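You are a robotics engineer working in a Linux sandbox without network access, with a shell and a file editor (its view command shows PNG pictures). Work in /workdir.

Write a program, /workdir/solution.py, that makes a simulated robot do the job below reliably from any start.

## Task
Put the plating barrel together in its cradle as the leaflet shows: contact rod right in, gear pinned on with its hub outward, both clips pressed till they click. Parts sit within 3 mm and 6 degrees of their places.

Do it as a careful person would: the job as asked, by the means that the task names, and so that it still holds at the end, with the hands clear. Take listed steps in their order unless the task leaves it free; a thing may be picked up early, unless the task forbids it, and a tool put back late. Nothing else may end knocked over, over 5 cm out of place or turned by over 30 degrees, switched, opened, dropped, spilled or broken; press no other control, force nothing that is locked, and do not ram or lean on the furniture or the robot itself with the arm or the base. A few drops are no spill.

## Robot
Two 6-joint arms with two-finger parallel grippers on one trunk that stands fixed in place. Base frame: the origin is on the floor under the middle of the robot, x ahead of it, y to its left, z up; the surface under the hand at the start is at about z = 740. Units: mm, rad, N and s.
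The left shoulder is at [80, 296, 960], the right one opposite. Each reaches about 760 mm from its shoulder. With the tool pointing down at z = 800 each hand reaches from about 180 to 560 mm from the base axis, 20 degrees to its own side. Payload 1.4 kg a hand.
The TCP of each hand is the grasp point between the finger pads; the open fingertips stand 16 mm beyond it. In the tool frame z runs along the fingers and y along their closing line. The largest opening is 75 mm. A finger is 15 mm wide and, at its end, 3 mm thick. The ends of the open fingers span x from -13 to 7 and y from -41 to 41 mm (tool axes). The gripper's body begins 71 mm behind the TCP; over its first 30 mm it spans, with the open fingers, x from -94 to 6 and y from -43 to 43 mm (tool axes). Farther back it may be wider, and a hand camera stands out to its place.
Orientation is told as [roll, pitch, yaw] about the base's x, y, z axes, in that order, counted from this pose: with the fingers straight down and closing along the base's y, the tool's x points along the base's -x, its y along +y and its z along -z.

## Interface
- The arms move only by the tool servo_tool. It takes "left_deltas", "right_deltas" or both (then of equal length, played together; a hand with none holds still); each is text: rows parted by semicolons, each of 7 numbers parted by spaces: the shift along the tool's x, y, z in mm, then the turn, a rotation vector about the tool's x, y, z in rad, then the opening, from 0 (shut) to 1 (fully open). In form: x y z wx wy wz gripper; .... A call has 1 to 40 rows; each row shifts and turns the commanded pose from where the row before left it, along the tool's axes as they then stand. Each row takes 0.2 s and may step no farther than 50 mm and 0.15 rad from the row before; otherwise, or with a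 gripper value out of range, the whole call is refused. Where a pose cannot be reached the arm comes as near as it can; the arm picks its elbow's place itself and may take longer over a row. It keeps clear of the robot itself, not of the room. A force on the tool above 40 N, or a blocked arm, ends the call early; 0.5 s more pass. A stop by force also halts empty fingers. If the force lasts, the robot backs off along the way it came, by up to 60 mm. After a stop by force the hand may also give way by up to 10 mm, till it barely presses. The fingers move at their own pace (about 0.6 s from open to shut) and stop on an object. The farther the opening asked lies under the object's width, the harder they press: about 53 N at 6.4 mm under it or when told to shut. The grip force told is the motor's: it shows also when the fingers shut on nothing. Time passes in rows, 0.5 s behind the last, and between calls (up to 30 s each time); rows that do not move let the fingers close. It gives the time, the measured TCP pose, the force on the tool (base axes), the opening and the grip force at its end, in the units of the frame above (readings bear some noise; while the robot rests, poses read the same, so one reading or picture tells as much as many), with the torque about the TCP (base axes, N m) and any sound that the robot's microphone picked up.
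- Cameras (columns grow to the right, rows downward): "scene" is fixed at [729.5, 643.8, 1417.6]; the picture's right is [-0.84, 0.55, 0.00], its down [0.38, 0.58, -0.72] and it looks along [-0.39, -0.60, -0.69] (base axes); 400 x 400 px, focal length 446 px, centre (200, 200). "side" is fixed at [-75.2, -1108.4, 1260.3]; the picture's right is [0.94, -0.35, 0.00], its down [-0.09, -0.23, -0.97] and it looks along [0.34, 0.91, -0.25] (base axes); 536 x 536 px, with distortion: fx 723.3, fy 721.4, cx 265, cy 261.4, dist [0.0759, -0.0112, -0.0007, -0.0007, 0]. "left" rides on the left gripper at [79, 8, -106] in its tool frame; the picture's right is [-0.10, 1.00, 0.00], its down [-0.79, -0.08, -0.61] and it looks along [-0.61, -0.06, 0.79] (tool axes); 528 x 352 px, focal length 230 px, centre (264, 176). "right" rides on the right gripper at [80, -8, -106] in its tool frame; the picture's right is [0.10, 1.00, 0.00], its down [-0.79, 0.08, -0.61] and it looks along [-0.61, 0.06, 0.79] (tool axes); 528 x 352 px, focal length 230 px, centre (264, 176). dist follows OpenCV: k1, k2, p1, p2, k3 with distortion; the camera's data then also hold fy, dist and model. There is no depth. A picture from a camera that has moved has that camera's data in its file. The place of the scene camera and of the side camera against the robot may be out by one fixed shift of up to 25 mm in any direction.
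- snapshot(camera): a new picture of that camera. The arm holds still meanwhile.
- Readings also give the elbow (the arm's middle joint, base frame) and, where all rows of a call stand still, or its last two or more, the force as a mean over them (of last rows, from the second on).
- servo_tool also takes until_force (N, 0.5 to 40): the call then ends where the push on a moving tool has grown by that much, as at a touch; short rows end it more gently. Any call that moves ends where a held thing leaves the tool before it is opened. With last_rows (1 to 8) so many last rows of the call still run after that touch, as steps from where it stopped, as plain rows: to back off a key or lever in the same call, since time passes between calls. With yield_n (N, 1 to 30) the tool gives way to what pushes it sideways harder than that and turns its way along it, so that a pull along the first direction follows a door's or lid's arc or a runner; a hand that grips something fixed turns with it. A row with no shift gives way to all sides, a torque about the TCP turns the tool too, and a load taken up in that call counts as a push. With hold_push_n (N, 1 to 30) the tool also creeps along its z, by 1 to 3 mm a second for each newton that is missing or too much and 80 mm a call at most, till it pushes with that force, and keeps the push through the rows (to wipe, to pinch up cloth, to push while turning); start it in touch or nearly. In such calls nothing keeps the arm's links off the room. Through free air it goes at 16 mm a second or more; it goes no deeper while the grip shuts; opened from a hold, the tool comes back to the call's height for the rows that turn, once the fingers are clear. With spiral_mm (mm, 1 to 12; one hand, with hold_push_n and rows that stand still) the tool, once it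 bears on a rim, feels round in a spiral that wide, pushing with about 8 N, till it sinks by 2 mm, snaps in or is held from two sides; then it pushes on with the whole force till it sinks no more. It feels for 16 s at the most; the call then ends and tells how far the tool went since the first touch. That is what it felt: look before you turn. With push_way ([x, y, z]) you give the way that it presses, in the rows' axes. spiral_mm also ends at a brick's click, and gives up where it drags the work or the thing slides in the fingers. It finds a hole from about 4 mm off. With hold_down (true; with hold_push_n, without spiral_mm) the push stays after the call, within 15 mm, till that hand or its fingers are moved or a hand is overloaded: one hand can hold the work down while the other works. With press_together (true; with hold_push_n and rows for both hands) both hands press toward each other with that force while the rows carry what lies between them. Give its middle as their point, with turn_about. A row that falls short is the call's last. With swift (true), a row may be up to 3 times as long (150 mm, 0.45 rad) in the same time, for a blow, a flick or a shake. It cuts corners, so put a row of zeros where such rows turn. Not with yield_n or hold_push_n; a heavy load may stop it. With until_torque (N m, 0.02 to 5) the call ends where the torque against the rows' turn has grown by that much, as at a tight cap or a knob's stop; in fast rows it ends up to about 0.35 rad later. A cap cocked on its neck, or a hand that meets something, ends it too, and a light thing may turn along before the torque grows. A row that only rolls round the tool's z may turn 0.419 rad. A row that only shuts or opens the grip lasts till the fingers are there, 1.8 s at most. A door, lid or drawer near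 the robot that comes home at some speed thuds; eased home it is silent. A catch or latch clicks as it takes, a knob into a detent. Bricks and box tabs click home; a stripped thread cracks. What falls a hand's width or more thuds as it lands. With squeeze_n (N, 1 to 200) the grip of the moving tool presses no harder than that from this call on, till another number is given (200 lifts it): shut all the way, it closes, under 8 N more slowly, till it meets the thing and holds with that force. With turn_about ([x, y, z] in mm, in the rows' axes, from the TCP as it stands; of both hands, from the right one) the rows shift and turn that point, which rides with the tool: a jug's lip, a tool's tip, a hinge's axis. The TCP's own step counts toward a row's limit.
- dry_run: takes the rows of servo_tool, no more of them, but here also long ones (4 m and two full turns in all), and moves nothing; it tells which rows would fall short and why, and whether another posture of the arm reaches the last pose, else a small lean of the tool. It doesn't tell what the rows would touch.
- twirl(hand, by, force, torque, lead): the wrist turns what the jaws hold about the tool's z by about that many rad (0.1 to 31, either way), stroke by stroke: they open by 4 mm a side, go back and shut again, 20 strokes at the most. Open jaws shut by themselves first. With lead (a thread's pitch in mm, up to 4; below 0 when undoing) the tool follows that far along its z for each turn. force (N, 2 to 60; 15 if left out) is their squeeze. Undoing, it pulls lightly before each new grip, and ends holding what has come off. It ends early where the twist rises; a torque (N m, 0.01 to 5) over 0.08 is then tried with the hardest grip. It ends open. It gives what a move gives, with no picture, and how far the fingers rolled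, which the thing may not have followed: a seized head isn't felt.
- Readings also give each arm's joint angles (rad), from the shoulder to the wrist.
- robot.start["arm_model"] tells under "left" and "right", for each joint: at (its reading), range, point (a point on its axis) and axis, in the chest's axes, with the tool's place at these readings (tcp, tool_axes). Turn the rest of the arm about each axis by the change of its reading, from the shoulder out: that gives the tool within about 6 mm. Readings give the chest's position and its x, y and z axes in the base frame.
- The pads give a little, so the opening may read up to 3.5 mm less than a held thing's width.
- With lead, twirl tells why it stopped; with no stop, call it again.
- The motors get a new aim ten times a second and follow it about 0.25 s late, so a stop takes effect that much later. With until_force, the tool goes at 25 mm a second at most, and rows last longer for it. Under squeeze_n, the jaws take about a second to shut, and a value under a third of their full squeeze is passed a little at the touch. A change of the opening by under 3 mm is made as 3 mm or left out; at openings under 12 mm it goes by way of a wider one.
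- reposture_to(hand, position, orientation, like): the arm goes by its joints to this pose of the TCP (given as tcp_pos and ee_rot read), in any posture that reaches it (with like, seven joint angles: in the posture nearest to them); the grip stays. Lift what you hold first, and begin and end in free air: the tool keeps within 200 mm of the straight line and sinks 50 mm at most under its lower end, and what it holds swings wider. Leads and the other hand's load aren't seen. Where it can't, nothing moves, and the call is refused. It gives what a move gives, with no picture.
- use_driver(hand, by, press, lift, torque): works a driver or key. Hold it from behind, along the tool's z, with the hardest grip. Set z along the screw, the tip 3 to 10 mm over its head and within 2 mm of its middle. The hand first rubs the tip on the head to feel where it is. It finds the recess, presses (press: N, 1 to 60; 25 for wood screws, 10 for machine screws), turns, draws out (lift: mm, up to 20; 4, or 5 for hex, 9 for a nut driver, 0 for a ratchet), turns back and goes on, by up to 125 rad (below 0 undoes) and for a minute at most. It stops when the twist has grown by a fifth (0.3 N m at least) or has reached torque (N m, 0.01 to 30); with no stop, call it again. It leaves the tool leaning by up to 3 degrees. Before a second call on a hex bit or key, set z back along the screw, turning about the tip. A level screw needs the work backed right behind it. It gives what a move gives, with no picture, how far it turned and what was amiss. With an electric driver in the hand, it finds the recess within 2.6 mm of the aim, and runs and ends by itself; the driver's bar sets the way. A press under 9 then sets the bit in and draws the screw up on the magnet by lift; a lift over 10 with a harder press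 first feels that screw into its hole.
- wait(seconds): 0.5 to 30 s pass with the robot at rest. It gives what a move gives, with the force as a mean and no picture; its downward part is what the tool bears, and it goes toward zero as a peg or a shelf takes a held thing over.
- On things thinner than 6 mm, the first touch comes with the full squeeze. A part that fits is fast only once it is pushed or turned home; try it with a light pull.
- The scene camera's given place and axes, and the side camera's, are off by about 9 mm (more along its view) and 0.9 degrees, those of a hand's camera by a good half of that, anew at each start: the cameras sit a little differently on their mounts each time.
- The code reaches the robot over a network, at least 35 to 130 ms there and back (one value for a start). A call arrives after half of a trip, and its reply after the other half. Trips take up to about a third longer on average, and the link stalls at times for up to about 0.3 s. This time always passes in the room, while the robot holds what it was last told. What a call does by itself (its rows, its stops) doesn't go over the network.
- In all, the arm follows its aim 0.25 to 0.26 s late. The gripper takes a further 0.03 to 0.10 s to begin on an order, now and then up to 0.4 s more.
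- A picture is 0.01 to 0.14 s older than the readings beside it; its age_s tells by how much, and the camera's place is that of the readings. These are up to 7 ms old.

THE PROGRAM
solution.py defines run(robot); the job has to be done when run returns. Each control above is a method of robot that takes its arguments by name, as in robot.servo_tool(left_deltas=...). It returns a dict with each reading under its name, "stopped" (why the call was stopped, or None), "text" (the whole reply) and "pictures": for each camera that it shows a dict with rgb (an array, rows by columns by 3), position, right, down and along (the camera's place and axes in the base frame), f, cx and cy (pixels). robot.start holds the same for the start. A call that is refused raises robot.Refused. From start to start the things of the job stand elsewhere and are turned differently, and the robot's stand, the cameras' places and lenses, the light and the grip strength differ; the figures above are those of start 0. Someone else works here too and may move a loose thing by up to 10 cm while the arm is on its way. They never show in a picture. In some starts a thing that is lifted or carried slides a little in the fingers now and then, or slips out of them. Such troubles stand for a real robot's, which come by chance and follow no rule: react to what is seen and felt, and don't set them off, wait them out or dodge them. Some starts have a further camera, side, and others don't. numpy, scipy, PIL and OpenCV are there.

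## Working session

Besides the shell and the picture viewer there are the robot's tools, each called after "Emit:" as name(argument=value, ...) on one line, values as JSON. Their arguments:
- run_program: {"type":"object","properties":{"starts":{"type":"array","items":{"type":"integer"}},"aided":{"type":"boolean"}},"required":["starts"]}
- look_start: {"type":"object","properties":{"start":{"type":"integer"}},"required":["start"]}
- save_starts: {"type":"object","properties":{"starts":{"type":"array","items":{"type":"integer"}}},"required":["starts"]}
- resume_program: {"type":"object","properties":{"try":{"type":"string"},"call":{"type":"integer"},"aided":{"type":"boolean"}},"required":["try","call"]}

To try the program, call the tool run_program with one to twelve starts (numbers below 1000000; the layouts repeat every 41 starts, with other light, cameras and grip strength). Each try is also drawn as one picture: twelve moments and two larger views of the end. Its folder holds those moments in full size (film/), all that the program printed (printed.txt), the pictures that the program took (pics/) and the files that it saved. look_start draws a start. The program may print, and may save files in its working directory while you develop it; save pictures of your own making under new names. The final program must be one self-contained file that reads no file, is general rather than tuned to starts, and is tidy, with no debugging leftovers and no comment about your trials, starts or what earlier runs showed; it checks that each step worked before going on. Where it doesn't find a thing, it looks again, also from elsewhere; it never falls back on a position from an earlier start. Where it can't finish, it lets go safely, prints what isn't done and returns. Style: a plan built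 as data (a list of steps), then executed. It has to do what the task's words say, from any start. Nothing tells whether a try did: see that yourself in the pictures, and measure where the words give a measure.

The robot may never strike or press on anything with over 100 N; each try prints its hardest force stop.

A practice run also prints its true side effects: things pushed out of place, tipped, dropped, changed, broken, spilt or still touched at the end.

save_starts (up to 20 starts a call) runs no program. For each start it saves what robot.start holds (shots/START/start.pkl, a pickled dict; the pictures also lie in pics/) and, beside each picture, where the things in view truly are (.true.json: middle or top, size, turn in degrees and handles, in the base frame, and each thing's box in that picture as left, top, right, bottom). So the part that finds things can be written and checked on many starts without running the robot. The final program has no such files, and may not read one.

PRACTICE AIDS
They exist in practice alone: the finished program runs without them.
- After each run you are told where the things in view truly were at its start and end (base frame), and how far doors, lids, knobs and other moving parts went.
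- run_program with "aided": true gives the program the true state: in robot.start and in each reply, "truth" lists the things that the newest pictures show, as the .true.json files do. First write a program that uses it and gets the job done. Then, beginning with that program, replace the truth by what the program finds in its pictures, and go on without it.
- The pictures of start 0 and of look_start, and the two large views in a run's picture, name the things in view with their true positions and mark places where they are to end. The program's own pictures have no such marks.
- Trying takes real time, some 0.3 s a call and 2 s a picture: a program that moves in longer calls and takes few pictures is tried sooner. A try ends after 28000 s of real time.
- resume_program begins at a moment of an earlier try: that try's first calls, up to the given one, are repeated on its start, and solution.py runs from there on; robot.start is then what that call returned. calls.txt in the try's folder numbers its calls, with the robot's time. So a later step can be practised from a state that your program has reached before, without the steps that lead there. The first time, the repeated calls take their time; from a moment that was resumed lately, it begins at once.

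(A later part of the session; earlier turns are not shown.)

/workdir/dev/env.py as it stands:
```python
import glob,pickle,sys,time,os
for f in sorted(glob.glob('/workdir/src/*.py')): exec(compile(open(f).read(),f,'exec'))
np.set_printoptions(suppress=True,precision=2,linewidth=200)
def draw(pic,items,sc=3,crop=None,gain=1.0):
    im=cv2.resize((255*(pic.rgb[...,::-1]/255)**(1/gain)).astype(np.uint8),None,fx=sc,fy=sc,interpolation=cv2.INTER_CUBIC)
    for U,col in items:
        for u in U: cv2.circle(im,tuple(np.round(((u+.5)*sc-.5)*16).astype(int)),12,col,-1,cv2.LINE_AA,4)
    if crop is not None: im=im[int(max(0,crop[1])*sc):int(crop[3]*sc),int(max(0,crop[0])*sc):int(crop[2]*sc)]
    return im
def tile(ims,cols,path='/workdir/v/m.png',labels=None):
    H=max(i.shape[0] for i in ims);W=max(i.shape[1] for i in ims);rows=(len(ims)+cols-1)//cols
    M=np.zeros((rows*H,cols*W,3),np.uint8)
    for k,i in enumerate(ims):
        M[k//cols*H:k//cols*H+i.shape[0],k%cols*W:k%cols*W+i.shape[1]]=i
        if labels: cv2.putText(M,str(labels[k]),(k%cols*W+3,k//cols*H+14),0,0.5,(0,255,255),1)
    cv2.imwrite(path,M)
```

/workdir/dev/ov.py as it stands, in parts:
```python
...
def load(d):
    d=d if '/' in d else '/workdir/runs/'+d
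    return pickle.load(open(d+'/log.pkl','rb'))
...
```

```bash
cd /workdir; cat src/b_vision.py; cat dev/mk.sh dev/x4.py dev/rec.py dev/rp.py dev/told.py
```

```text
# ---------------------------------------------------------------- shapes, and fitting them to pictures

class Shape:
    """A thing as convex solids, with points along the edges that a camera can see."""

    def __init__(self, step):
        self.step = step
        self.points, self.tangents, self.weights = np.zeros((0, 3)), np.zeros((0, 3)), np.zeros(0)
        self.hulls, self.solids, self.rounds, self.bounds = [], [], [], np.zeros((0, 4))

    def add(self, points, tangents, weight):
        self.points = np.vstack([self.points, points])
        self.tangents = np.vstack([self.tangents, unit(tangents)])
        self.weights = np.r_[self.weights, np.full(len(points), weight)]

    def path(self, points, weight=1.0, shut=False):
        points = np.array(points, float)
        for a, b in zip(points, np.roll(points, -1, 0) if shut else points[1:]):
            length = np.linalg.norm(b - a)
            n = max(1, round((length - 2) / self.step))
            along = 0.5 + ((np.arange(n) + 0.5) / n - 0.5) * max(0, 1 - 2 / length)
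            self.add(a + np.outer(along, b - a), np.tile(b - a, (n, 1)), weight)

    def ring(self, centre, axis, radius, weight=1.0):
        points = circle(np.array(centre, float), axis, radius, max(8, round(6.3 * radius / self.step)))
        self.add(points, np.cross(axis, points - centre), weight)

    def solid(self, points):
        points = np.array(points, float)
        self.hulls.append(points)
        self.solids.append(faces(points))
        self.bounds = np.vstack([self.bounds, bound(points)])

    def prism(self, near, far, weight=1.0):
        self.solid(np.vstack([near, far]))
        if weight:
            self.path(near, weight, True)
            self.path(far, weight, True)
            for edge in zip(near, far):
                self.path(edge, weight)

    def box(self, x, y, z, weight=1.0):
        base = [(x[0], y[0]), (x[1], y[0]), (x[1], y[1]), (x[0], y[1])]
        self.prism([(*p, z[0]) for p in base], [(*p, z[1]) for p in base], weight)

    def soft_box(self, x, y, z, radius, weight=1.0):
        """A box with rounded edges, of which only the outline is trusted."""
        inner = corners(*[(low + radius, high - radius) for low, high in (x, y, z)])
        self.solid((inner[:, None] + radius * unit(corners(*[(-1, 0, 1)] * 3))).reshape(-1, 3))
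        self.rounds += [(a, b, (radius, radius), weight * 25 / np.linalg.norm(a - b))
                        for a, b in itertools.combinations(inner, 2) if (a != b).sum() == 1]

    def round(self, a, b, radii, rims=(1, 1), weight=1.0):
        a, b = np.array(a, float), np.array(b, float)
        self.solid(np.vstack([circle(a, b - a, radii[0], 16), circle(b, b - a, radii[1], 16)]))
        for centre, radius, rim in zip((a, b), radii, rims):
            if rim:
                self.ring(centre, b - a, radius, rim)
        if weight:
            self.rounds.append((a, b, radii, weight))

    def edges(self, eye):
        """The sharp edges, and the outlines of the round solids as seen from there."""
        points, tangents, weights = [self.points], [self.tangents], [self.weights]
        for a, b, (ra, rb), weight in self.rounds:
            axis = unit(b - a)
            toward = eye - a - axis * ((eye - a) @ axis)
            lean = min(0.99, (ra + rb) / 2 / (np.linalg.norm(toward) + 1e-9))
            n = max(2, round(np.linalg.norm(b - a) / self.step))
            for sign in (1, -1):
                out = lean * unit(toward) + sign * np.sqrt(1 - lean ** 2) * np.cross(axis, unit(toward))
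                side = b + rb * out - a - ra * out
                points.append(a + ra * out + np.outer((np.arange(n) + 0.5) / n, side))
                tangents.append(np.tile(unit(side), (n, 1)))
                weights.append(np.full(n, weight))
        return np.vstack(points), np.vstack(tangents), np.concatenate(weights)

    def hides(self, eye, points, grow=-0.15):
        hidden = np.zeros(len(points), bool)
        if not (len(points) and self.solids):
            return hidden
        target = bound(points)
        line, middles = target[:3] - eye, self.bounds[:, :3] - eye
        along = np.clip(middles @ line / (line @ line), 0, 1)
        near = np.linalg.norm(middles - np.outer(along, line), axis=1) < self.bounds[:, 3] + target[3] + 2 * abs(grow)
        for planes in itertools.compress(self.solids, near):
            slope = (points - eye) @ planes[:, :3].T
            at = (grow - planes[:, :3] @ eye - planes[:, 3]) / np.where(np.abs(slope) < 1e-9, 1e-9, slope)
            hidden |= np.where(slope < 0, at, 0).max(1) < np.where(slope >= 0, at, 1).min(1).clip(max=1)
        return hidden


class Lens:
    """What a hand camera would see. A view takes a shape into the camera's frame."""

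    def __init__(self, data):
        self.focal = data["f"]
        self.centre = np.array([data["cx"], data["cy"]]) - 0.5
        self.size = np.array(data["rgb"].shape[1::-1])

    def project(self, points):
        return points[..., :2] / np.maximum(points[..., 2:], 1) * self.focal + self.centre

    def rays(self, pixels):
        return np.c_[(pixels - self.centre) / self.focal, np.ones(len(pixels))]

    def open_to(self, points, covers):
        """Which points lie in the picture, clear of the covers: (shape, view, growth) each."""
        pixels = self.project(points)
        seen = (points[:, 2] > 15) & (pixels > 2).all(1) & (pixels < self.size - 3).all(1)
        for shape, view, grow in covers:
            back = inv(view)
            seen[seen] = ~shape.hides(back[:3, 3], put(back, points[seen]), grow)
        return seen

    def outline(self, shape, view, covers=()):
        """The edge points in sight, with their pixels, their normals in the picture and their weights."""
        points, tangents, weights = shape.edges(inv(view)[:3, 3])
        seen = self.open_to(put(view, points), [(shape, view, -0.15), *covers])
        points, pixels = points[seen], self.project(put(view, points[seen]))
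        run = self.project(put(view, points + tangents[seen])) - pixels
        spacing = np.minimum(1, np.linalg.norm(run, axis=1) * shape.step / 3)
        return points, pixels, unit(run[:, ::-1] * [-1, 1]), weights[seen] * spacing

    def slopes(self, view, points, normals):
        """How far edge points move along their normals as the shape shifts and turns in its own frame."""
        at = put(view, points)
        push = (self.focal / at[:, 2:] * np.c_[normals, -(normals * at[:, :2]).sum(1) / at[:, 2]]) @ view[:3, :3]
        return np.c_[push, np.cross(points, push)]


TINTS = {"red": lambda warm, sun: (warm > 0.3) & (warm > 1.6 * sun + 0.45),
         "yellow": lambda warm, sun: (sun > 0.3) & (sun > 1.3 * warm + 0.15),
         "green": lambda warm, sun: (warm < -0.18) & (sun > -0.07),
         "blue": lambda warm, sun: (warm < -0.1) & (sun < -0.1) & (warm + sun < -0.33),
         "grey": lambda warm, sun: (warm < 0.08) & (sun < 0.02),
         "cream": lambda warm, sun: (np.abs(warm) < 0.075) & (np.abs(sun - 0.02) < 0.09) & (sun > warm - 0.065)}


class Picture(Lens):
    GAMMA = 2.4

    def __init__(self, data):
        super().__init__(data)
        self.rgb = data["rgb"].astype(np.float32)
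        self.linear = cv2.GaussianBlur((self.rgb / 255 + 0.05) ** self.GAMMA, (0, 0), 0.6)
        red, green, blue = np.log(cv2.GaussianBlur(self.rgb, (0, 0), 0.7) + 8).transpose(2, 0, 1)
        self.chroma = np.dstack([red - green, green - blue])
        self.maps = {}

    def tinted(self, tint, cast):
        """Where the picture has this tint; cast is the chroma that this camera gives the drum's cream."""
        if tint not in self.maps:
            warm, sun = (self.chroma - cast).transpose(2, 0, 1)
            self.maps[tint] = TINTS[tint](warm, sun)
        return self.maps[tint]

    def at(self, image, pixels):
        column, row = np.moveaxis(np.clip(np.round(pixels).astype(int), 0, self.size - 1), -1, 0)
        return image[row, column]

    def edge_maps(self, spread):
        """For eight directions: how much of such an edge lies near each pixel."""
        if spread not in self.maps:
            smooth = cv2.GaussianBlur(self.rgb, (0, 0), 0.85)
            gain = 0.25 / np.sqrt(20 + smooth.mean(2, keepdims=True))
            gx, gy = cv2.Sobel(smooth, -1, 1, 0) * gain, cv2.Sobel(smooth, -1, 0, 1) * gain
            xx, xy, yy = (gx * gx).sum(2), (gx * gy).sum(2), (gy * gy).sum(2)
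            disc = cv2.getStructuringElement(cv2.MORPH_ELLIPSE, (2 * int(spread) + 1,) * 2)
            maps = []
            for angle in np.arange(8) * np.pi / 8:
                c, s = float(np.cos(angle)), float(np.sin(angle))
                power = c * c * xx + 2 * c * s * xy + s * s * yy
                edge = (power / (xx + yy + 1e-6)) ** 6 * power / (power + 3)
                maps.append(cv2.GaussianBlur(cv2.dilate(edge, disc), (0, 0), 0.6 * spread))
            self.maps[spread] = np.array(maps)
        return self.maps[spread]

    def agreement(self, pixels, normals, weights, spread):
        """How well each of many placings of an outline lies on the picture's edges."""
        direction = np.round(np.arctan2(normals[:, 1], normals[:, 0]) * 8 / np.pi).astype(int) % 8
        at = np.round(pixels).astype(int)
        inside = ((at >= 0) & (at < self.size)).all(-1)
        found = self.edge_maps(spread)[direction, at[..., 1] * inside, at[..., 0] * inside]
        return np.where(inside, found, 0.1) @ weights / weights.sum()

    def crossings(self, pixels, normals, reach):
        """The steps in colour along each normal: where they lie and how clear they are."""
        along = np.arange(-reach - 1, reach + 1.01, 0.5)
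        lines = pixels[:, None] + along[:, None] * normals[:, None]
        beside = (normals[:, ::-1] * [1, -1])[:, None]
        light = sum(cv2.remap(self.linear, (lines + k * beside).astype(np.float32), None, cv2.INTER_LINEAR,
                              borderMode=cv2.BORDER_REPLICATE) for k in (-1, 0, 1)) / 3
        step = np.linalg.norm(light[:, 2:] - light[:, :-2], axis=2)
        a, b, c = step[:, :-2], step[:, 1:-1], step[:, 2:]
        peak = (b > a) & (b >= c)
        shown = 255 * light ** (1 / self.GAMMA)
        height = peak * 0.6 * np.linalg.norm(shown[:, 4:] - shown[:, :-4], axis=2) / np.sqrt(8 + shown[:, 2:-2].mean(2))
        clear = height ** 2 / (height ** 2 + 1) * np.minimum(1, height / (0.5 * height.max(1, keepdims=True) + 1e-9))
        return along[2:-2] + 0.25 * peak * (a - c) / np.minimum(a - 2 * b + c, -1e-9), clear

    def search(self, shape, view, moves, covers=(), spread=1.5, keep=3):
        """The views that suit best among those made by these moves in the camera's frame."""
        points, _, normals, weights = self.outline(shape, view, covers)
        if len(points) < 6:
            return []
        few = slice(None, None, 1 + len(points) // 160)
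        points = put(view, points[few]).astype(np.float32)
        marks = np.concatenate([self.agreement(self.project(put(some, points)), normals[few], weights[few], spread)
                                for some in np.array_split(moves, 1 + len(moves) // 2000)])
        middles = self.project(put(moves, points.mean(0)[None])[:, 0])
        found = []
        for _ in range(keep):
            best = marks.argmax()
            found.append(moves[best] @ view)
            marks[np.abs(middles - middles[best]).max(1) < 2 * spread] = -1
        return found


class Fit:
    """A shape's view, fitted to the edges in a picture (or in a list of pictures that share it)."""

    def __init__(self, shape, pictures, covers, guess, expected, prior, blurs):
        self.pose, self.information, self.quality, self.amount = guess, np.zeros((6, 6)), 0.0, 0.0
        pictures = pictures if isinstance(pictures, list) else [pictures]
        for blur in blurs:
            points, pixels, normals, weights = pictures[0].outline(shape, self.pose, covers)
            if len(points) < 6:
                self.quality = 0.0
                return
            found = [picture.crossings(pixels, normals, max(2.5, np.ceil(2 * blur))) for picture in pictures]
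            places, clear = map(np.concatenate, zip(*found))
            slopes = np.tile(pictures[0].slopes(self.pose, points, normals), (len(pictures), 1))
            weights = np.tile(weights, len(pictures))
            off, move, rows = untwist(inv(expected) @ self.pose), np.zeros(6), np.arange(len(weights))
            for _ in range(3):
                match = clear / (1 + ((places - (slopes @ move)[:, None]) / blur) ** 2) ** 2
                best = match.argmax(1)
                trust = weights * match[rows, best] / (0.25 + blur ** 2 / 2)
                self.information = slopes.T @ (slopes * trust[:, None])
                move = np.linalg.solve(self.information + prior, slopes.T @ (trust * places[rows, best]) - prior @ off)
            self.pose = self.pose @ twist(move)
            self.amount = weights.sum()
            self.quality = weights @ match[rows, best] / self.amount
#!/bin/bash
# usage: mk.sh extra.py  -> dev build of solution.py
cd /workdir; cat src/*.py dev/rec.py "$@" > solution.py; python -m py_compile solution.py
# development only: traces
_run=run;_T0=_tm.process_time();_KN={BAFFLE:'baffle plate',ROD:'contact rod',GEAR:'drive gear',PIN:'lock pin',DOOR:'barrel door',CLIP:'door clip'}
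_F=[];_Fi=Fit.__init__
def _fi(s,shape,pictures,covers,*a):
    _Fi(s,shape,pictures,covers,*a);s.shape,s.covers,s.picture=shape,covers,pictures;_F.append(s);del _F[:-60]
    if shape is not DRUM and len(getattr(pictures,'fits',range(99)))<20: pictures.fits.append(s)
Fit.__init__=_fi
def _log(s,*a):
    with open('trace.txt','a') as f: print('%3d %4.0fs'%(len(s.robot.log),s.robot.t),*a,file=f)
def _over(s,sight,tag,pick):
    L=[f for f in _F if f.picture is sight.picture and pick(f)]
    if L:
        f=L[-1];s.robot.note(tag=tag,pic=sight.n,px=sight.picture.outline(f.shape,f.pose,f.covers)[1].astype(np.float32),q=f.quality,view=f.pose);return f
def _v(x,n=1): return '['+' '.join('%.*f'%(n,a) for a in x)+']'
def _d(A,B): x=untwist(inv(A)@B);return _v(x[:3])+_v(x[3:]/DEG)
_As=Assembler
class Assembler(_As):
    def snap(s,arm):
        g=super().snap(arm);g.n=len(s.robot.log)-1;s.last=g;g.fits=g.picture.fits=[];getattr(s,'watched',[]).append(g)
        s.robot.note(tag='snap',pic=g.n,hand=arm.hand,posture=g.posture,width=g.width,errors=arm.errors,mount=arm.mount,cast=arm.cast,drum=s.drum,held=arm.held if arm.thing else None,
            things=[(KINDS.index(t.kind),t.pose,t.trust,t.state) for t in s.things],fixtures={k:v[1] for k,v in s.fixtures.items()});return g
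    def err(s,t):
        T=s.robot.truth
        if t.pose is None or _KN[t.kind] not in T or 'barrel drum' not in T: return ''
        if not hasattr(s,'off'): s.off=s.drum[:3,3]-(np.array(T['barrel drum'][0]['centre'])+[0,13,-6])
        return min((t.middle-s.off-np.r_[x['centre'],750][:3] for x in T[_KN[t.kind]]),key=np.linalg.norm).round(1)
    def survey(s):
        super().survey();_log(s,'survey cpu %.0f'%(_tm.process_time()-_T0),'drum',_v(s.drum[:3,3]),'leaflet %.2f'%s.leaflet_mark,_v((inv(s.drum)@s.fixtures['leaflet'][1])[:2,3],0),'q',_v([g.drum.quality if g.drum else 0 for g in s.sights[2:]],2),'cast',[_v(a.cast,2) for a in s.arms.values()])
        for t in s.things: _log(s,'  ',t.kind.name,'%.2f'%t.trust,'' if t.pose is None else _v(put(inv(s.drum),t.middle),0),s.err(t))
    def locate(s,kind):
        t=super().locate(kind);_log(s,'locate',kind.name,'%.2f'%t.trust,_v(put(inv(s.drum),t.middle),0),s.err(t));_over(s,t.sight,'locate',lambda f:np.allclose(t.sight.camera@f.pose,t.pose));return t
    def choose(s,t,step):
        c,d=super().choose(t,step);k=t.kind;T=t.pose@k.grips[c.grip]
        _log(s,'choose',c.arm.hand,'direct' if d else 'detour','merit %.1f width %.0f lean %.0f spot'%(c.merit,k.widths[c.grip],np.degrees(np.arcsin(-T[2,0]))),'cpu %.0f'%(_tm.process_time()-_T0));s.cur=t;s.was=t.pose;return c,d
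    def lower(s,arm,tool,point):
        if not arm.thing:
            f=_over(s,s.last,'pregrasp',lambda f:np.allclose(s.last.camera@f.pose,s.cur.pose));_log(s,' pregrasp q %.2f'%(f.quality if f else 0),_d(s.was,s.cur.pose),s.err(s.cur))
        h=super().lower(arm,tool,point);_log(s,' lower %.1f'%h,'miss',_v(s.miss(arm,tool,point)),'F',_v(arm.force,0));return h
    def grip(s,arm,o,**k): super().grip(arm,o,**k);_log(s,' grip %.0f -> %.1f'%(o,arm.width))
    def see_held(s,g):
        a=g.arm;H=a.held;m=super().see_held(g);_over(s,g,'held',lambda f:np.allclose(a.mount@f.pose,a.held));k=a.thing.kind
        _log(s,' held %.2f'%m,'tip',_v(put(a.held,k.tip)-put(H,k.tip)),'turn',_v(untwist(a.held@inv(H))[3:]/DEG),'w %.1f'%a.width);return m
    def see_drum(s,g,step):
        D=super().see_drum(g,step);L=[f for f in _F if f.picture is g.picture and f.shape is DRUM];f=max(L,key=lambda f:f.quality*min(1,f.amount/100)**.5);_over(s,g,'drum',lambda x:x is f)
        e=_over(s,g,'door',lambda f:f.shape is DOOR.shape) if step.clicks else None;p=put(step.seat,step.kind.tip)-step.entry*step.way
        _log(s,' drum %.2f/%.0f'%(f.quality,f.amount),'door %.2f'%e.quality if e else '','mouth',_v(put(D,p)-put(s.drum,p)),_v(untwist(inv(s.drum)@D)[3:]/DEG));s.D=D;return D
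    def slide(s,arm,step,tool_at,point,start,end,mouth,**k):
        g=s.glide;rows=[];way=s.drum[:3,:3]@step.way
        def glide(arm,tool,*a,**kw):
            g(arm,tool,*a,**kw);m=s.miss(arm,tool,point);d=(put(tool_at(0),point)-put(tool,point))@way;r=s.robot.log[-1][2]
            rows.append('%.0f:%.1f%s%s'%(d,d+m@way,_v(np.delete(-m,np.abs(way).argmax())),'F%.0f'%(-arm.force@way))+('*' if 'click' in r['text'] else ''))
        s.glide=glide
        try: return super().slide(arm,step,tool_at,point,start,end,mouth,**k)
        finally:
            del s.glide;_log(s,' slide',' '.join(rows if len(rows)<16 else rows[:9]+['..']+rows[-5:]));s.robot.note(tag='slide',rows=rows)
    def inspect(s,step,t):
        d=super().inspect(step,t);g=s.last;back=inv(g.camera)@s.D;L=[f for f in _F if f.picture is g.picture and f.shape is step.kind.shape]
        if L:
            f=max(L,key=lambda f:f.quality*min(1,.4+g.paint(step.kind,f.pose,f.covers)[0]));_over(s,g,'inspect',lambda x:x is f);P=inv(back)@f.pose
            tr=[(np.round(np.array(x['centre'])+getattr(s,'off',0)-s.drum[:3,3],1).tolist(),x['yaw'],x.get('tilt')) for x in s.robot.truth.get(_KN[step.kind],[]) if len(x['centre'])==3]
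            _log(s,'inspect',None if d is None else '%.1f'%d,'q %.2f'%f.quality,_v(P[:3,3]-step.seat[:3,3]),_v(untwist(P@inv(step.seat))[3:]/DEG),tr)
        return d
    def watch(s,a,step,drum):
        H=a.held;s.watched=[];super().watch(a,step,drum);k=step.kind;q=[]
        for g in s.watched:
            L=[f for f in g.fits if f.shape is k.shape];f=max(L,key=lambda f:f.quality*min(1,f.amount/100)**.5);q.append('%.2f/%.0f'%(f.quality,f.amount)+_v(unit(g.camera[:3,3]-put(a.tool()@H,k.tip))))
            s.robot.note(tag='watch',pic=g.n,px=g.picture.outline(f.shape,f.pose,f.covers)[1].astype(np.float32),q=f.quality,view=f.pose)
        _log(s,' watch',*q,'tip',_v(put(a.tool()@a.held,k.tip)-put(a.tool()@H,k.tip)),'turn',_v(untwist(a.tool()@a.held@inv(a.tool()@H))[3:]/DEG))
    def press(s,*a): _log(s,'press');super().press(*a)
    def recover(s):
        _log(s,'TROUBLE',repr(__import__('sys').exc_info()[1]));super().recover()
    def carry_out(s,step):
        k=PLAN.index(step)
        if k>=STOP: raise Trouble('stop')
        if step in s.done: return
        _log(s,'STEP',k,step.name)
        with open('state%d.pkl'%k,'wb') as f: _P(f).dump(({a:b for a,b in s.__dict__.items() if a not in('robot','last','watched')},s.robot.truth))
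        super().carry_out(step)
_ID=[*KINDS,*PLAN,DRUM,JIG,LEAFLET,BAFFLE.holder,ROD.holder]
class _P(_pk.Pickler):
    def persistent_id(s,o):
        if isinstance(o,Sight): return 'none'
        if type(o) is Arm: return ('arm',o.hand,{k:v for k,v in o.__dict__.items()})
        if type(o) is Thing: return ('thing',id(o),dict(o.__dict__))
        for i,x in enumerate(_ID):
            if o is x: return i
        if type(o) is Shape: return ('shape',dict(o.__dict__))
class _U(_pk.Unpickler):
    seen={}
    def persistent_load(s,p):
        if p=='none': return None
        if isinstance(p,int): return _ID[p]
        if p[0]=='shape': o=Shape(1);o.__dict__.update(p[1]);return o
        if p[:2] not in s.seen:
            o=s.seen[p[:2]]=Arm(p[1],s.start) if p[0]=='arm' else Thing(None);o.__dict__.update(p[2])
        return s.seen[p[:2]]
def _resume(s):
    u=_U(open(RESUME,'rb'));u.start=s.robot._first;d,s.robot.truth=u.load();s.__dict__.update(d);s.sights=[]
    for a in s.arms.values(): a.read(s.robot.start)
STOP=99;RESUME=None
def run(robot):
    R=Rec(robot)
    if RESUME:
        R._first=_pk.load(open(RESUME.rsplit('/',1)[0]+'/log.pkl','rb'))['start'];R.start={**R._first,**{k:v for k,v in robot.start.items() if k!='pictures'}};Assembler.survey=_resume
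    try: _run(R)
    finally: R.save();print('t %.0f cpu %.0f'%(R.t,_tm.process_time()-_T0))
# development only: records every call
import pickle as _pk,time as _tm
np.set_printoptions(suppress=True,precision=2,linewidth=200)
class Rec:
    def __init__(s,robot):
        s._r=robot;s.start=robot.start;s.Refused=robot.Refused;s.log=[];s.notes=[];s.t=0;s.truth={};s._t(robot.start)
    def _t(s,r):
        names={t['name'] for t in r.get('truth') or []}
        for n in names:
            L=[t for t in r['truth'] if t['name']==n]
            if len(L)>=len(s.truth.get(n,[])): s.truth[n]=L
    def __getattr__(s,name):
        def call(**kw):
            r=getattr(s._r,name)(**kw);s.t=r.get('t',s.t);s._t(r)
            k=dict(r)
            if name!='snapshot': k.pop('pictures',None)
            s.log.append((name,kw,k));return r
        return call
    def note(s,**kw): s.notes.append(dict(n=len(s.log),**kw))
    def save(s): _pk.dump(dict(start=s.start,log=s.log,notes=s.notes),open('log.pkl','wb'))
# replay: rebuilds the assembler's state at a logged picture
exec(open('/workdir/dev/env.py').read())
_L={}
def load(d):
    if d not in _L: _L[d]=pickle.load(open((d if '/' in d else '/workdir/runs/'+d)+'/log.pkl','rb'))
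    return _L[d]
class Dummy:
    def __init__(s,start): s.start=start
def state(d,i):
    L=load(d);snaps={n['pic']:n for n in L['notes'] if n.get('tag')=='snap'};i=max(k for k in snaps if k<=i);n=snaps[i]
    A=Assembler(Dummy(L['start']));A.drum=n['drum'];A.fixtures.pop('unknown')
    for h in HANDS:
        m=[x for k,x in snaps.items() if x['hand']==h];m=([x for x in m if x['pic']>=i] or m[-1:])[0] if h!=n['hand'] else n
        a=A.arms[h];a.errors,a.mount,a.cast=m['errors'],m['mount'],m['cast'];a.read([r for _,_,r in L['log'][:i+1] if 'left_ee_rot' in r][-1]);a.told=a.posture;a.opening=a.width
    for t,(k,p,tr,st) in zip(A.things,n['things']): t.pose,t.trust,t.state=p,tr,st
    sh={'drum':DRUM,'jig':JIG,'leaflet':LEAFLET,'baffle holder':BAFFLE.holder,'contact rod holder':ROD.holder}
    for k,v in n['fixtures'].items():
        if k in sh: A.fixtures[k]=(sh[k],v)
    a=A.arms[n['hand']]
    if n['held'] is not None: a.held=n['held'];a.thing=[t for t in A.things if t.state=='held'][0]
    for st,t in zip(PLAN,A.things):
        if t.state=='placed': A.done[st]=t
    return A,Sight(a,L['log'][i][2]['pictures'][n['hand']])
def v(x,n=1): return '['+' '.join('%.*f'%(n,a) for a in x)+']'
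def dd(A,B): x=untwist(inv(A)@B);return v(x[:3])+v(x[3:]/DEG)
def outl(g,shape,pose,covers=()): return g.picture.outline(shape,inv(g.camera)@pose,covers)[1]
def around(U,size,ratio=.8):
    c=(U.min(0)+U.max(0))/2;x0=int(np.clip(c[0]-size/2,0,528-size));h=min(352,int(size*ratio));y0=int(np.clip(c[1]-h/2,0,352-h));return (x0,y0,x0+size,y0+h)
exec(open('/workdir/dev/rp.py').read())
def track(d):
    """per servo call: hand, commanded postures of all rows, reading after, reply"""
    L=load(d);arms={h:Arm(h,L['start']) for h in HANDS};P={h:chain(a.base,a.told)[-1] for h,a in arms.items()};out=[]
    for i,(n,kw,r) in enumerate(L['log']):
        if n!='servo_tool': continue
        for h in HANDS:
            if h+'_deltas' in kw:
                rows=np.array([[float(x) for x in row.split()] for row in kw[h+'_deltas'].split(';')]);Q=[]
                for row in rows: P[h]=P[h]@twist(row[:6]);Q.append(solve(arms[h].base,P[h])[0])
                arms[h].read(r);out.append((i,h,np.array(Q),arms[h].posture,r))
                if r['stopped']: P[h]=chain(arms[h].base,arms[h].posture)[-1]
    return out,arms
if __name__=='__main__':
    T,arms=track(sys.argv[1]);pq=None
    for i,h,Q,q,r in T:
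        if int(sys.argv[2])<=i<=int(sys.argv[3]):
            A=chain(arms[h].base,Q[-1])[-1];B=chain(arms[h].base,q)[-1]
            print(i,h[0],len(Q),'cmd step',v(1000*(Q[-1]-pq[0]),0) if pq else '','moved',v(1000*(q-pq[1]),0) if pq else '','told-read',v(1000*(Q[-1]-q),0),v(A[:3,3]-B[:3,3]),'F',v(r[h+'_force'],0))
        pq=(Q[-1],q)
    print(v(q,2))
```

```bash
cd /workdir; tail -n 3 runs/013_start*/printed.txt | cut -c1-200; for s in 35 2; do echo == $s; awk '/STEP 5/,/STEP 6/' runs/013_start$s/trace.txt | cut -c1-420 | head -40; done; grep -n "heard" -r runs/013_start35/calls.txt | head
```

```text
==> runs/013_start2/printed.txt <==
clip at the rod's end: the right arm cannot reach there
The barrel is put together.
t 1901 cpu 160

==> runs/013_start35/printed.txt <==
The barrel is put together.
t 906 cpu 78

==> runs/013_start8/printed.txt <==
baffle into its slot: the baffle would not go home
The barrel is put together.
t 1302 cpu 99
== 35
381  658s STEP 5 clip at the gear's end
383  666s locate clip 0.40 [-41 -193 -52] [-2.   2.4  0.8]
383  666s choose right direct merit 1.8 width 16 lean 11 spot cpu 67
385  674s  pregrasp q 0.39 [-1.1 0.3 -0.2][0.3 -0.2 0.2] [-1.5  1.3  0.7]
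392  682s  lower 0.7 miss [0.5 -0.0 -0.7] F [-1 -0 2]
393  683s  grip 0 -> 17.0
395  685s  held 0.44 tip [0.4 0.1 0.1] turn [-0.2 -0.2 0.1] w 17.0
397  689s  held 0.44 tip [0.3 0.1 -0.2] turn [-0.3 1.6 -0.0] w 17.0
397  689s  drum 0.75/66 door 0.35 mouth [1.1 1.3 1.0] [0.2 0.0 0.3]
403  695s  drum 0.69/69 door 0.33 mouth [1.9 0.3 0.3] [0.1 0.1 -0.1]
423  715s  slide 16:17.8[-0.0 -0.1]F1 14:13.5[-1.1 -0.3]F1 12:12.5[0.1 0.3]F1 10:10.0[-0.0 -0.3]F1 8:7.2[-0.6 -0.1]F1 6:6.7[-0.1 0.7]F0 4:3.0[-0.8 0.8]F1 2:2.5[-0.8 0.8]F1 0:1.7[-0.9 0.9]F8 .. -6:0.5[-0.5 0.9]F9 -8:-0.5[-0.7 0.2]F12 -10:-0.9[-0.6 -0.1]F18 -12:-1.3[-0.4 -0.2]F18 -12:-1.6[-0.4 -0.2]F17
425  718s  grip 24 -> 24.0
428  722s  drum 0.61/66 door 0.44 mouth [2.0 -0.6 0.2] [0.4 0.0 -0.4]
428  722s inspect 2.2 q 0.46 [-0.5 0.5 2.2] [-1.6 0.9 0.3] [([1.0, -45.0, 59.0], -90.0, 0), ([41.0, -255.0, -53.0], -94.0, 0)]
428  722s press
430  725s  drum 0.63/75 door 0.40 mouth [-0.1 0.9 -0.1] [0.3 -0.2 0.2]
446  742s  slide 6:6.2[0.0 0.4]F2 4:5.2[-0.2 0.2]F1 2:2.3[-0.2 0.0]F1 0:0.8[-0.2 -0.6]F0 -2:0.1[-0.2 -0.6]F6 -4:-0.5[-0.3 -0.6]F8 -6:-0.8[-0.4 -0.5]F10 -8:-1.0[-0.5 -0.5]F11 -10:-1.4[-0.4 -0.6]F8 -12:-2.4[-0.5 -0.9]F12 -13:-2.7[-0.5 -1.0]F13
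449  747s  drum 0.60/59 door 0.41 mouth [0.4 1.3 0.9] [0.3 -0.4 0.2]
449  747s inspect 1.7 q 0.46 [-0.3 0.8 1.7] [-1.6 1.2 0.1] [([1.0, -45.0, 59.0], -90.0, 0), ([41.0, -255.0, -53.0], -94.0, 0)]
449  747s press
451  751s  drum 0.56/83 door 0.41 mouth [1.3 -0.7 -0.1] [0.4 -0.1 -0.1]
467  768s  slide 6:3.8[-0.8 -0.4]F1 4:1.8[-1.7 -0.9]F1 2:0.5[-0.9 -1.1]F3 -0:0.0[-0.7 -1.1]F6 -2:-0.3[-0.6 -1.3]F7 -4:-0.7[-0.6 -1.3]F10 -6:-1.3[-0.9 -1.5]F12 -8:-1.8[-0.6 -1.7]F11 -10:-2.2[-0.9 -1.6]F15 -12:-2.7[-0.6 -2.0]F18 -13:-2.8[-1.0 -1.4]F18
470  773s  drum 0.71/73 door 0.51 mouth [2.2 -0.8 0.7] [0.3 -0.2 -0.1]
470  773s inspect 1.9 q 0.38 [-0.5 -0.1 1.9] [-0.3 -0.2 -0.6] [([1.0, -45.0, 59.0], -90.0, 0), ([41.0, -255.0, -53.0], -94.0, 0)]
470  773s press
472  776s  drum 0.68/70 door 0.41 mouth [0.2 1.0 0.1] [0.4 -0.2 0.2]
487  792s  slide 6:7.7[-0.0 -0.2]F2 4:3.6[-0.3 0.0]F1 2:1.8[0.6 0.3]F2 -0:-0.0[0.1 0.1]F5 -2:-0.5[0.1 -0.1]F7 -4:-1.2[0.2 -0.1]F10 -6:-1.5[0.2 -0.2]F12 -8:-1.9[0.3 -0.1]F14 -10:-2.3[0.3 -0.1]F16 -12:-2.8[-0.2 0.3]F19 -13:-3.1[-0.1 -0.0]F20
490  797s  drum 0.72/54 door 0.30 mouth [0.9 2.1 0.8] [0.3 -0.3 -0.2]
490  797s inspect 1.3 q 0.46 [-0.6 1.0 1.3] [-1.5 0.4 0.4] [([1.0, -45.0, 59.0], -90.0, 0), ([41.0, -255.0, -53.0], -94.0, 0)]
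490  797s STEP 6 clip at the rod's end
== 2
426  748s STEP 5 clip at the gear's end
428  754s locate clip 0.37 [2 -181 -52] [-3.5 -2.7  0.6]
428  754s choose right direct merit 2.0 width 16 lean 11 spot cpu 72
430  760s  pregrasp q 0.43 [1.2 -0.5 -0.1][-0.4 0.3 0.4] [-3.6 -1.4  0.5]
437  769s  lower 0.6 miss [-0.1 0.3 -0.6] F [-1 -0 2]
438  770s  grip 0 -> 16.9
440  772s  held 0.42 tip [-0.4 -0.2 0.1] turn [0.0 0.3 0.2] w 16.9
442  778s  held 0.44 tip [1.4 0.2 -0.9] turn [-0.2 3.5 -0.1] w 16.9
442  778s  drum 0.60/75 door 0.31 mouth [-1.1 2.1 1.9] [0.1 0.2 -0.3]
445  781s  drum 0.62/85 door 0.35 mouth [0.4 -0.7 1.8] [0.1 0.1 -0.7]
462  800s  slide 16:16.7[0.2 -0.1]F-1 14:15.0[0.2 0.6]F0 12:13.2[-0.6 1.0]F0 10:11.6[-0.0 0.9]F0 8:9.6[-0.8 1.3]F1 6:7.9[-0.6 1.0]F1 4:7.3[0.2 1.8]F1 2:4.6[-0.8 1.9]F0 0:3.6[-0.6 1.5]F1 .. -6:-0.3[-0.6 1.9]F8 -8:-0.6[-0.5 1.8]F8 -10:-1.1[-0.2 1.7]F11 -12:-1.9[-0.3 1.6]F12 -12:-2.0[-0.8 2.3]F13
464  802s  grip 24 -> 23.9
467  807s  drum 0.52/80 door 0.40 mouth [0.0 -0.6 1.3] [0.2 -0.1 -0.8]
467  807s inspect 3.3 q 0.51 [0.4 0.5 3.3] [-1.6 0.5 0.2] [([-1.0, -45.0, 60.0], -90.0, 0), ([5.0, -304.0, -53.0], -67.0, 0)]
467  807s press
469  813s  drum 0.59/91 door 0.28 mouth [-1.1 0.3 0.2] [0.1 -0.3 -1.4]
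486  832s  slide 7:10.3[0.8 -0.3]F1 5:7.3[0.3 0.1]F2 3:4.6[-0.4 0.1]F-1 1:3.4[-0.4 -0.1]F1 -1:1.7[-0.4 0.2]F2 -3:1.1[0.2 -0.1]F6 -5:0.7[0.3 -0.2]F8 -7:-0.1[0.1 -0.1]F11 -9:-0.5[0.0 -0.2]F12 -11:-1.6[0.0 -0.3]F10 -13:-2.0[0.0 -0.2]F11 -13:-2.1[0.3 -0.6]F14
489  836s  drum 0.57/80 door 0.33 mouth [0.1 0.7 0.3] [0.4 0.3 -0.5]
489  836s inspect 1.8 q 0.40 [-0.7 0.6 1.8] [-1.4 -0.1 0.2] [([0.0, -45.0, 59.0], -90.0, 0), ([5.0, -304.0, -53.0], -67.0, 0)]
489  836s press
491  839s  drum 0.67/79 door 0.29 mouth [0.5 -0.9 -0.2] [0.4 0.0 -1.4]
506  856s  slide 6:5.0[-0.4 -0.5]F1 4:3.1[-0.2 -0.2]F0 2:1.7[-0.5 -0.5]F1 -0:1.3[-0.2 -0.3]F3 -2:0.9[-0.1 -0.4]F3 -4:0.1[-0.1 -0.5]F7 -6:-0.3[-0.3 -0.4]F10 -8:-0.8[-0.4 0.0]F13 -10:-1.3[-0.4 -0.0]F12 -12:-1.7[-0.1 -0.8]F15 -13:-2.1[-0.2 -0.8]F13
509  860s  drum 0.57/73 door 0.36 mouth [0.3 0.9 0.7] [0.4 0.6 -0.4]
509  860s inspect 1.4 q 0.35 [-0.8 1.1 1.4] [-1.9 -0.5 0.1] [([0.0, -45.0, 59.0], -90.0, 0), ([5.0, -304.0, -53.0], -67.0, 0)]
509  860s STEP 6 clip at the rod's end
```

```bash
cd /workdir; for s in 8 35 2; do echo == $s; awk '/STEP 1/,/STEP 2/' runs/013_start$s/trace.txt | grep -E "inspect|press|slide" | cut -c1-330 | tail -n 9; done; ls start0/pics shots/8/pics 2>/dev/null
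```

```text
== 8
334  606s  slide 130:132.4[-1.2 -1.0]F4 128:132.1[-1.5 -2.5]F4 124:131.5[-1.5 -5.5]F6
375  648s  slide 129:130.4[-0.8 1.0]F1 127:129.2[-0.4 1.0]F3 123:122.8[-1.0 1.3]F1 119:118.5[-0.6 1.4]F-0 115:112.9[-0.6 1.6]F1 111:109.9[-0.9 1.7]F1 107:105.5[-0.6 1.6]F0 103:101.2[-0.9 1.6]F0 99:98.1[-1.0 1.6]F1 .. -1:1.5[-3.4 0.6]F2 -3:-0.9[-3.8 1.5]F1 -5:-1.9[-2.9 1.2]F2 -7:-2.5[-2.9 0.5]F6 -7:-2.5[-2.6 0.8]F4
380  660s inspect 2.4 q 0.49 [-0.5 2.4 -0.5] [-1.8 -0.1 -0.9] [([-1.0, 43.0, 0.0], -168.0, 89)]
380  660s press
396  683s  slide 6:6.3[0.3 -0.1]F2 4:4.3[-0.1 0.1]F1 2:2.1[0.3 -0.4]F2 0:1.2[0.5 0.1]F1 -2:-0.5[-0.3 0.2]F3 -4:-1.4[1.0 0.3]F5 -6:-1.9[0.9 0.4]F6 -8:-2.9[0.9 0.2]F11 -8:-2.9[1.0 0.1]F11
399  691s inspect 1.9 q 0.46 [0.3 1.9 -0.3] [-0.7 0.1 -0.5] [([1.0, 43.0, 0.0], -11.0, 89)]
399  691s press
414  712s  slide 6:5.8[-0.4 0.6]F2 4:3.8[0.2 0.7]F1 2:1.9[-0.3 0.5]F1 -0:-0.1[0.4 0.3]F2 -2:-1.5[0.7 0.4]F4 -4:-2.2[0.5 0.9]F7 -6:-2.8[0.4 0.6]F9 -8:-3.3[0.2 0.5]F13
417  719s inspect 0.9 q 0.49 [0.2 0.9 0.2] [0.4 -0.0 0.2] [([1.0, 43.0, 0.0], -6.0, 90)]
== 35
182  336s  slide 140:139.5[-0.6 -0.8]F1 138:137.7[-1.8 0.9]F1 136:136.1[-0.9 0.5]F1 134:134.0[-0.7 0.6]F0 132:131.4[-0.7 0.9]F-0 130:130.1[-0.6 0.3]F1 128:127.3[-0.7 0.5]F1 124:124.1[-0.8 -0.2]F1 120:120.2[-0.7 0.4]F1 .. 0:3.0[1.0 0.4]F2 -2:1.3[-0.1 0.2]F2 -4:-0.7[-0.2 0.0]F2 -6:-1.5[0.3 -0.6]F4 -7:-1.9[0.2 -0.7]F5
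187  345s inspect 4.3 q 0.39 [0.1 4.3 -0.2] [-0.1 0.3 -0.3] [([0.0, 45.0, 0.0], -128.0, 90)]
187  345s press
202  366s  slide 8:8.5[0.3 -0.7]F2 6:6.2[1.0 -0.8]F2 4:3.6[1.3 0.2]F2 2:1.7[0.6 -0.1]F2 0:-0.1[0.6 0.2]F1 -2:-1.2[0.1 0.1]F4 -4:-2.0[0.3 -0.0]F7 -6:-2.3[0.0 0.1]F9 -8:-3.2[0.1 -0.0]F12 -8:-3.6[0.3 0.1]F14
205  373s inspect 2.2 q 0.43 [-0.6 2.2 -0.7] [-0.3 -0.3 -0.4] [([1.0, 43.0, 0.0], -7.0, 90)]
205  373s press
221  392s  slide 6:7.1[0.1 0.3]F2 4:4.9[0.3 1.0]F2 2:2.1[0.2 1.3]F2 0:0.4[-0.4 0.6]F2 -2:-1.4[-0.5 1.1]F4 -4:-2.2[-0.4 1.0]F6 -6:-2.9[-0.4 1.2]F10 -8:-3.6[-0.4 1.1]F13 -8:-3.8[-0.5 1.1]F14
224  397s inspect 0.1 q 0.48 [0.2 0.1 -0.7] [-3.9 -2.2 -1.5] [([0.0, 43.0, 0.0], -15.0, 90)]
== 2
225  419s  slide 140:141.0[-0.4 0.5]F0 138:137.6[-0.9 0.6]F0 136:135.9[-1.1 0.3]F-0 134:133.8[-1.5 -0.1]F1 132:132.2[-0.9 0.1]F2 130:129.7[-0.7 0.6]F1 128:128.0[-0.9 0.8]F1 124:123.5[-1.0 0.6]F0 120:119.1[-0.7 0.7]F0 .. 0:-0.5[-0.5 0.8]F5 -2:-1.1[-0.8 0.3]F7 -4:-1.2[-0.3 -0.5]F8 -6:-1.5[-0.2 -1.3]F8 -7:-1.6[0.2 -2.1]F9
230  433s inspect 3.1 q 0.65 [-0.1 3.1 -1.0] [-1.4 -2.4 0.7] [([1.0, 44.0, 0.0], -172.0, 90)]
230  433s press
245  454s  slide 7:7.5[-1.4 0.1]F2 5:5.5[-1.7 0.5]F2 3:3.6[-1.8 0.1]F2 1:1.9[-2.0 0.6]F1 -1:-0.8[-2.6 0.4]F1 -3:-1.4[-1.7 0.3]F4 -5:-2.1[-1.8 0.1]F6 -7:-3.0[-2.0 0.4]F11 -8:-3.3[-2.0 0.4]F11
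248  458s inspect 0.2 q 0.45 [-0.1 0.2 -0.6] [-0.1 0.7 -1.3] [([0.0, 43.0, 0.0], -7.0, 90)]
shots/8/pics:
000_left.json
000_left.png
000_left.true.json
000_right.json
000_right.png
000_right.true.json
000_scene.json
000_scene.png
000_scene.true.json
000_side.json
000_side.png
000_side.true.json

start0/pics:
000_left.json
000_left.png
000_right.json
000_right.png
000_scene.json
000_scene.png
000_side.json
000_side.png
```

```bash
cd /workdir; export OMP_NUM_THREADS=1; cat dev/ov.py | head -50; python - <<'E'
import pickle,glob
for d in sorted(glob.glob('runs/0*_start*')):
    try: L=pickle.load(open(d+'/log.pkl','rb'))
    except Exception as e: continue
    log=L['log'] if isinstance(L,dict) and 'log' in L else None
    if not log: continue
    for i,e in enumerate(log):
        r=e[2]
        if r.get('stopped') or r.get('heard'): print(d,i,r.get('stopped'),'|',r.get('heard'))
E
```

```text
# usage: ov.py rundir  idx [idx...]   (log indexes of pictures, or tag:NAME[:from[:count]])
import sys;exec(open('/workdir/dev/env.py').read())
def load(d):
    d=d if '/' in d else '/workdir/runs/'+d
    return pickle.load(open(d+'/log.pkl','rb'))
COL=dict(locate=(0,255,0),pregrasp=(0,255,0),held=(0,255,0),drum=(255,0,255),door=(255,255,0),watch=(0,255,0),inspect=(0,255,0))
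if __name__=='__main__':
    L=load(sys.argv[1]);snaps={n['pic']:n for n in L['notes'] if n.get('tag')=='snap'};ids=[];sc=None;size=None;raw=False;cols=None
    for a in sys.argv[2:]:
        if a.startswith('tag:'):
            p=a.split(':');x=sorted({n['pic'] for n in L['notes'] if n.get('tag')==p[1]});f=int(p[2]) if len(p)>2 else 0;ids+=[i for i in x if i>=f][:int(p[3]) if len(p)>3 else 99]
        elif a.startswith('w'): size=int(a[1:])
        elif a.startswith('c'): cols=int(a[1:])
        elif a=='raw': raw=True
        else: ids.append(max(i for i in snaps if i<=int(a)))
    ims=[];lab=[];cols=cols or (2 if len(ids)<=4 else 3)
    for i in ids:
        pic=Picture(L['log'][i][2]['pictures'][snaps[i]['hand']]);N=[n for n in L['notes'] if n.get('pic')==i and 'px' in n]
        items=[] if raw else [(n['px'],COL.get(n['tag'],(0,255,0))) for n in N];crop=None;W=528
        if size and N:
            main=[n for n in N if n['tag']!='drum'] or N;c=(main[-1]['px'].min(0)+main[-1]['px'].max(0))/2 if len(main[-1]['px']) else np.array([264,176]);W=size
            x0=int(np.clip(c[0]-size/2,0,528-size));h=min(352,int(size*.8));y0=int(np.clip(c[1]-h/2,0,352-h));crop=(x0,y0,x0+size,y0+h)
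        ims.append(draw(pic,items,1500/cols/W,crop,1.3));lab.append('%d %s '%(i,snaps[i]['hand'])+' '.join('%s %.2f'%(n['tag'],n['q']) for n in N))
    tile(ims,cols,labels=lab)Traceback (most recent call last):
  File "<stdin>", line 8, in <module>
KeyError: 2
```

```bash
cd /workdir; export OMP_NUM_THREADS=1; python - <<'E'
import pickle,glob
for d in sorted(glob.glob('runs/0*_start*')):
    try: L=pickle.load(open(d+'/log.pkl','rb'))
    except Exception as e: continue
    log=L['log'] if isinstance(L,dict) and 'log' in L else None
    if not log or not isinstance(log[0],tuple): continue
    for i,e in enumerate(log):
        r=e[-1]
        if isinstance(r,dict) and (r.get('stopped') or r.get('heard')): print(d,i,r.get('stopped'),'|',r.get('heard'))
E
python dev/ov.py 013_start35 428 449 470 490 w170 c2 raw
```

```text
runs/013_start2 483 None | snap
runs/013_start35 419 None | snap
runs/013_start8 754 None | snap
```

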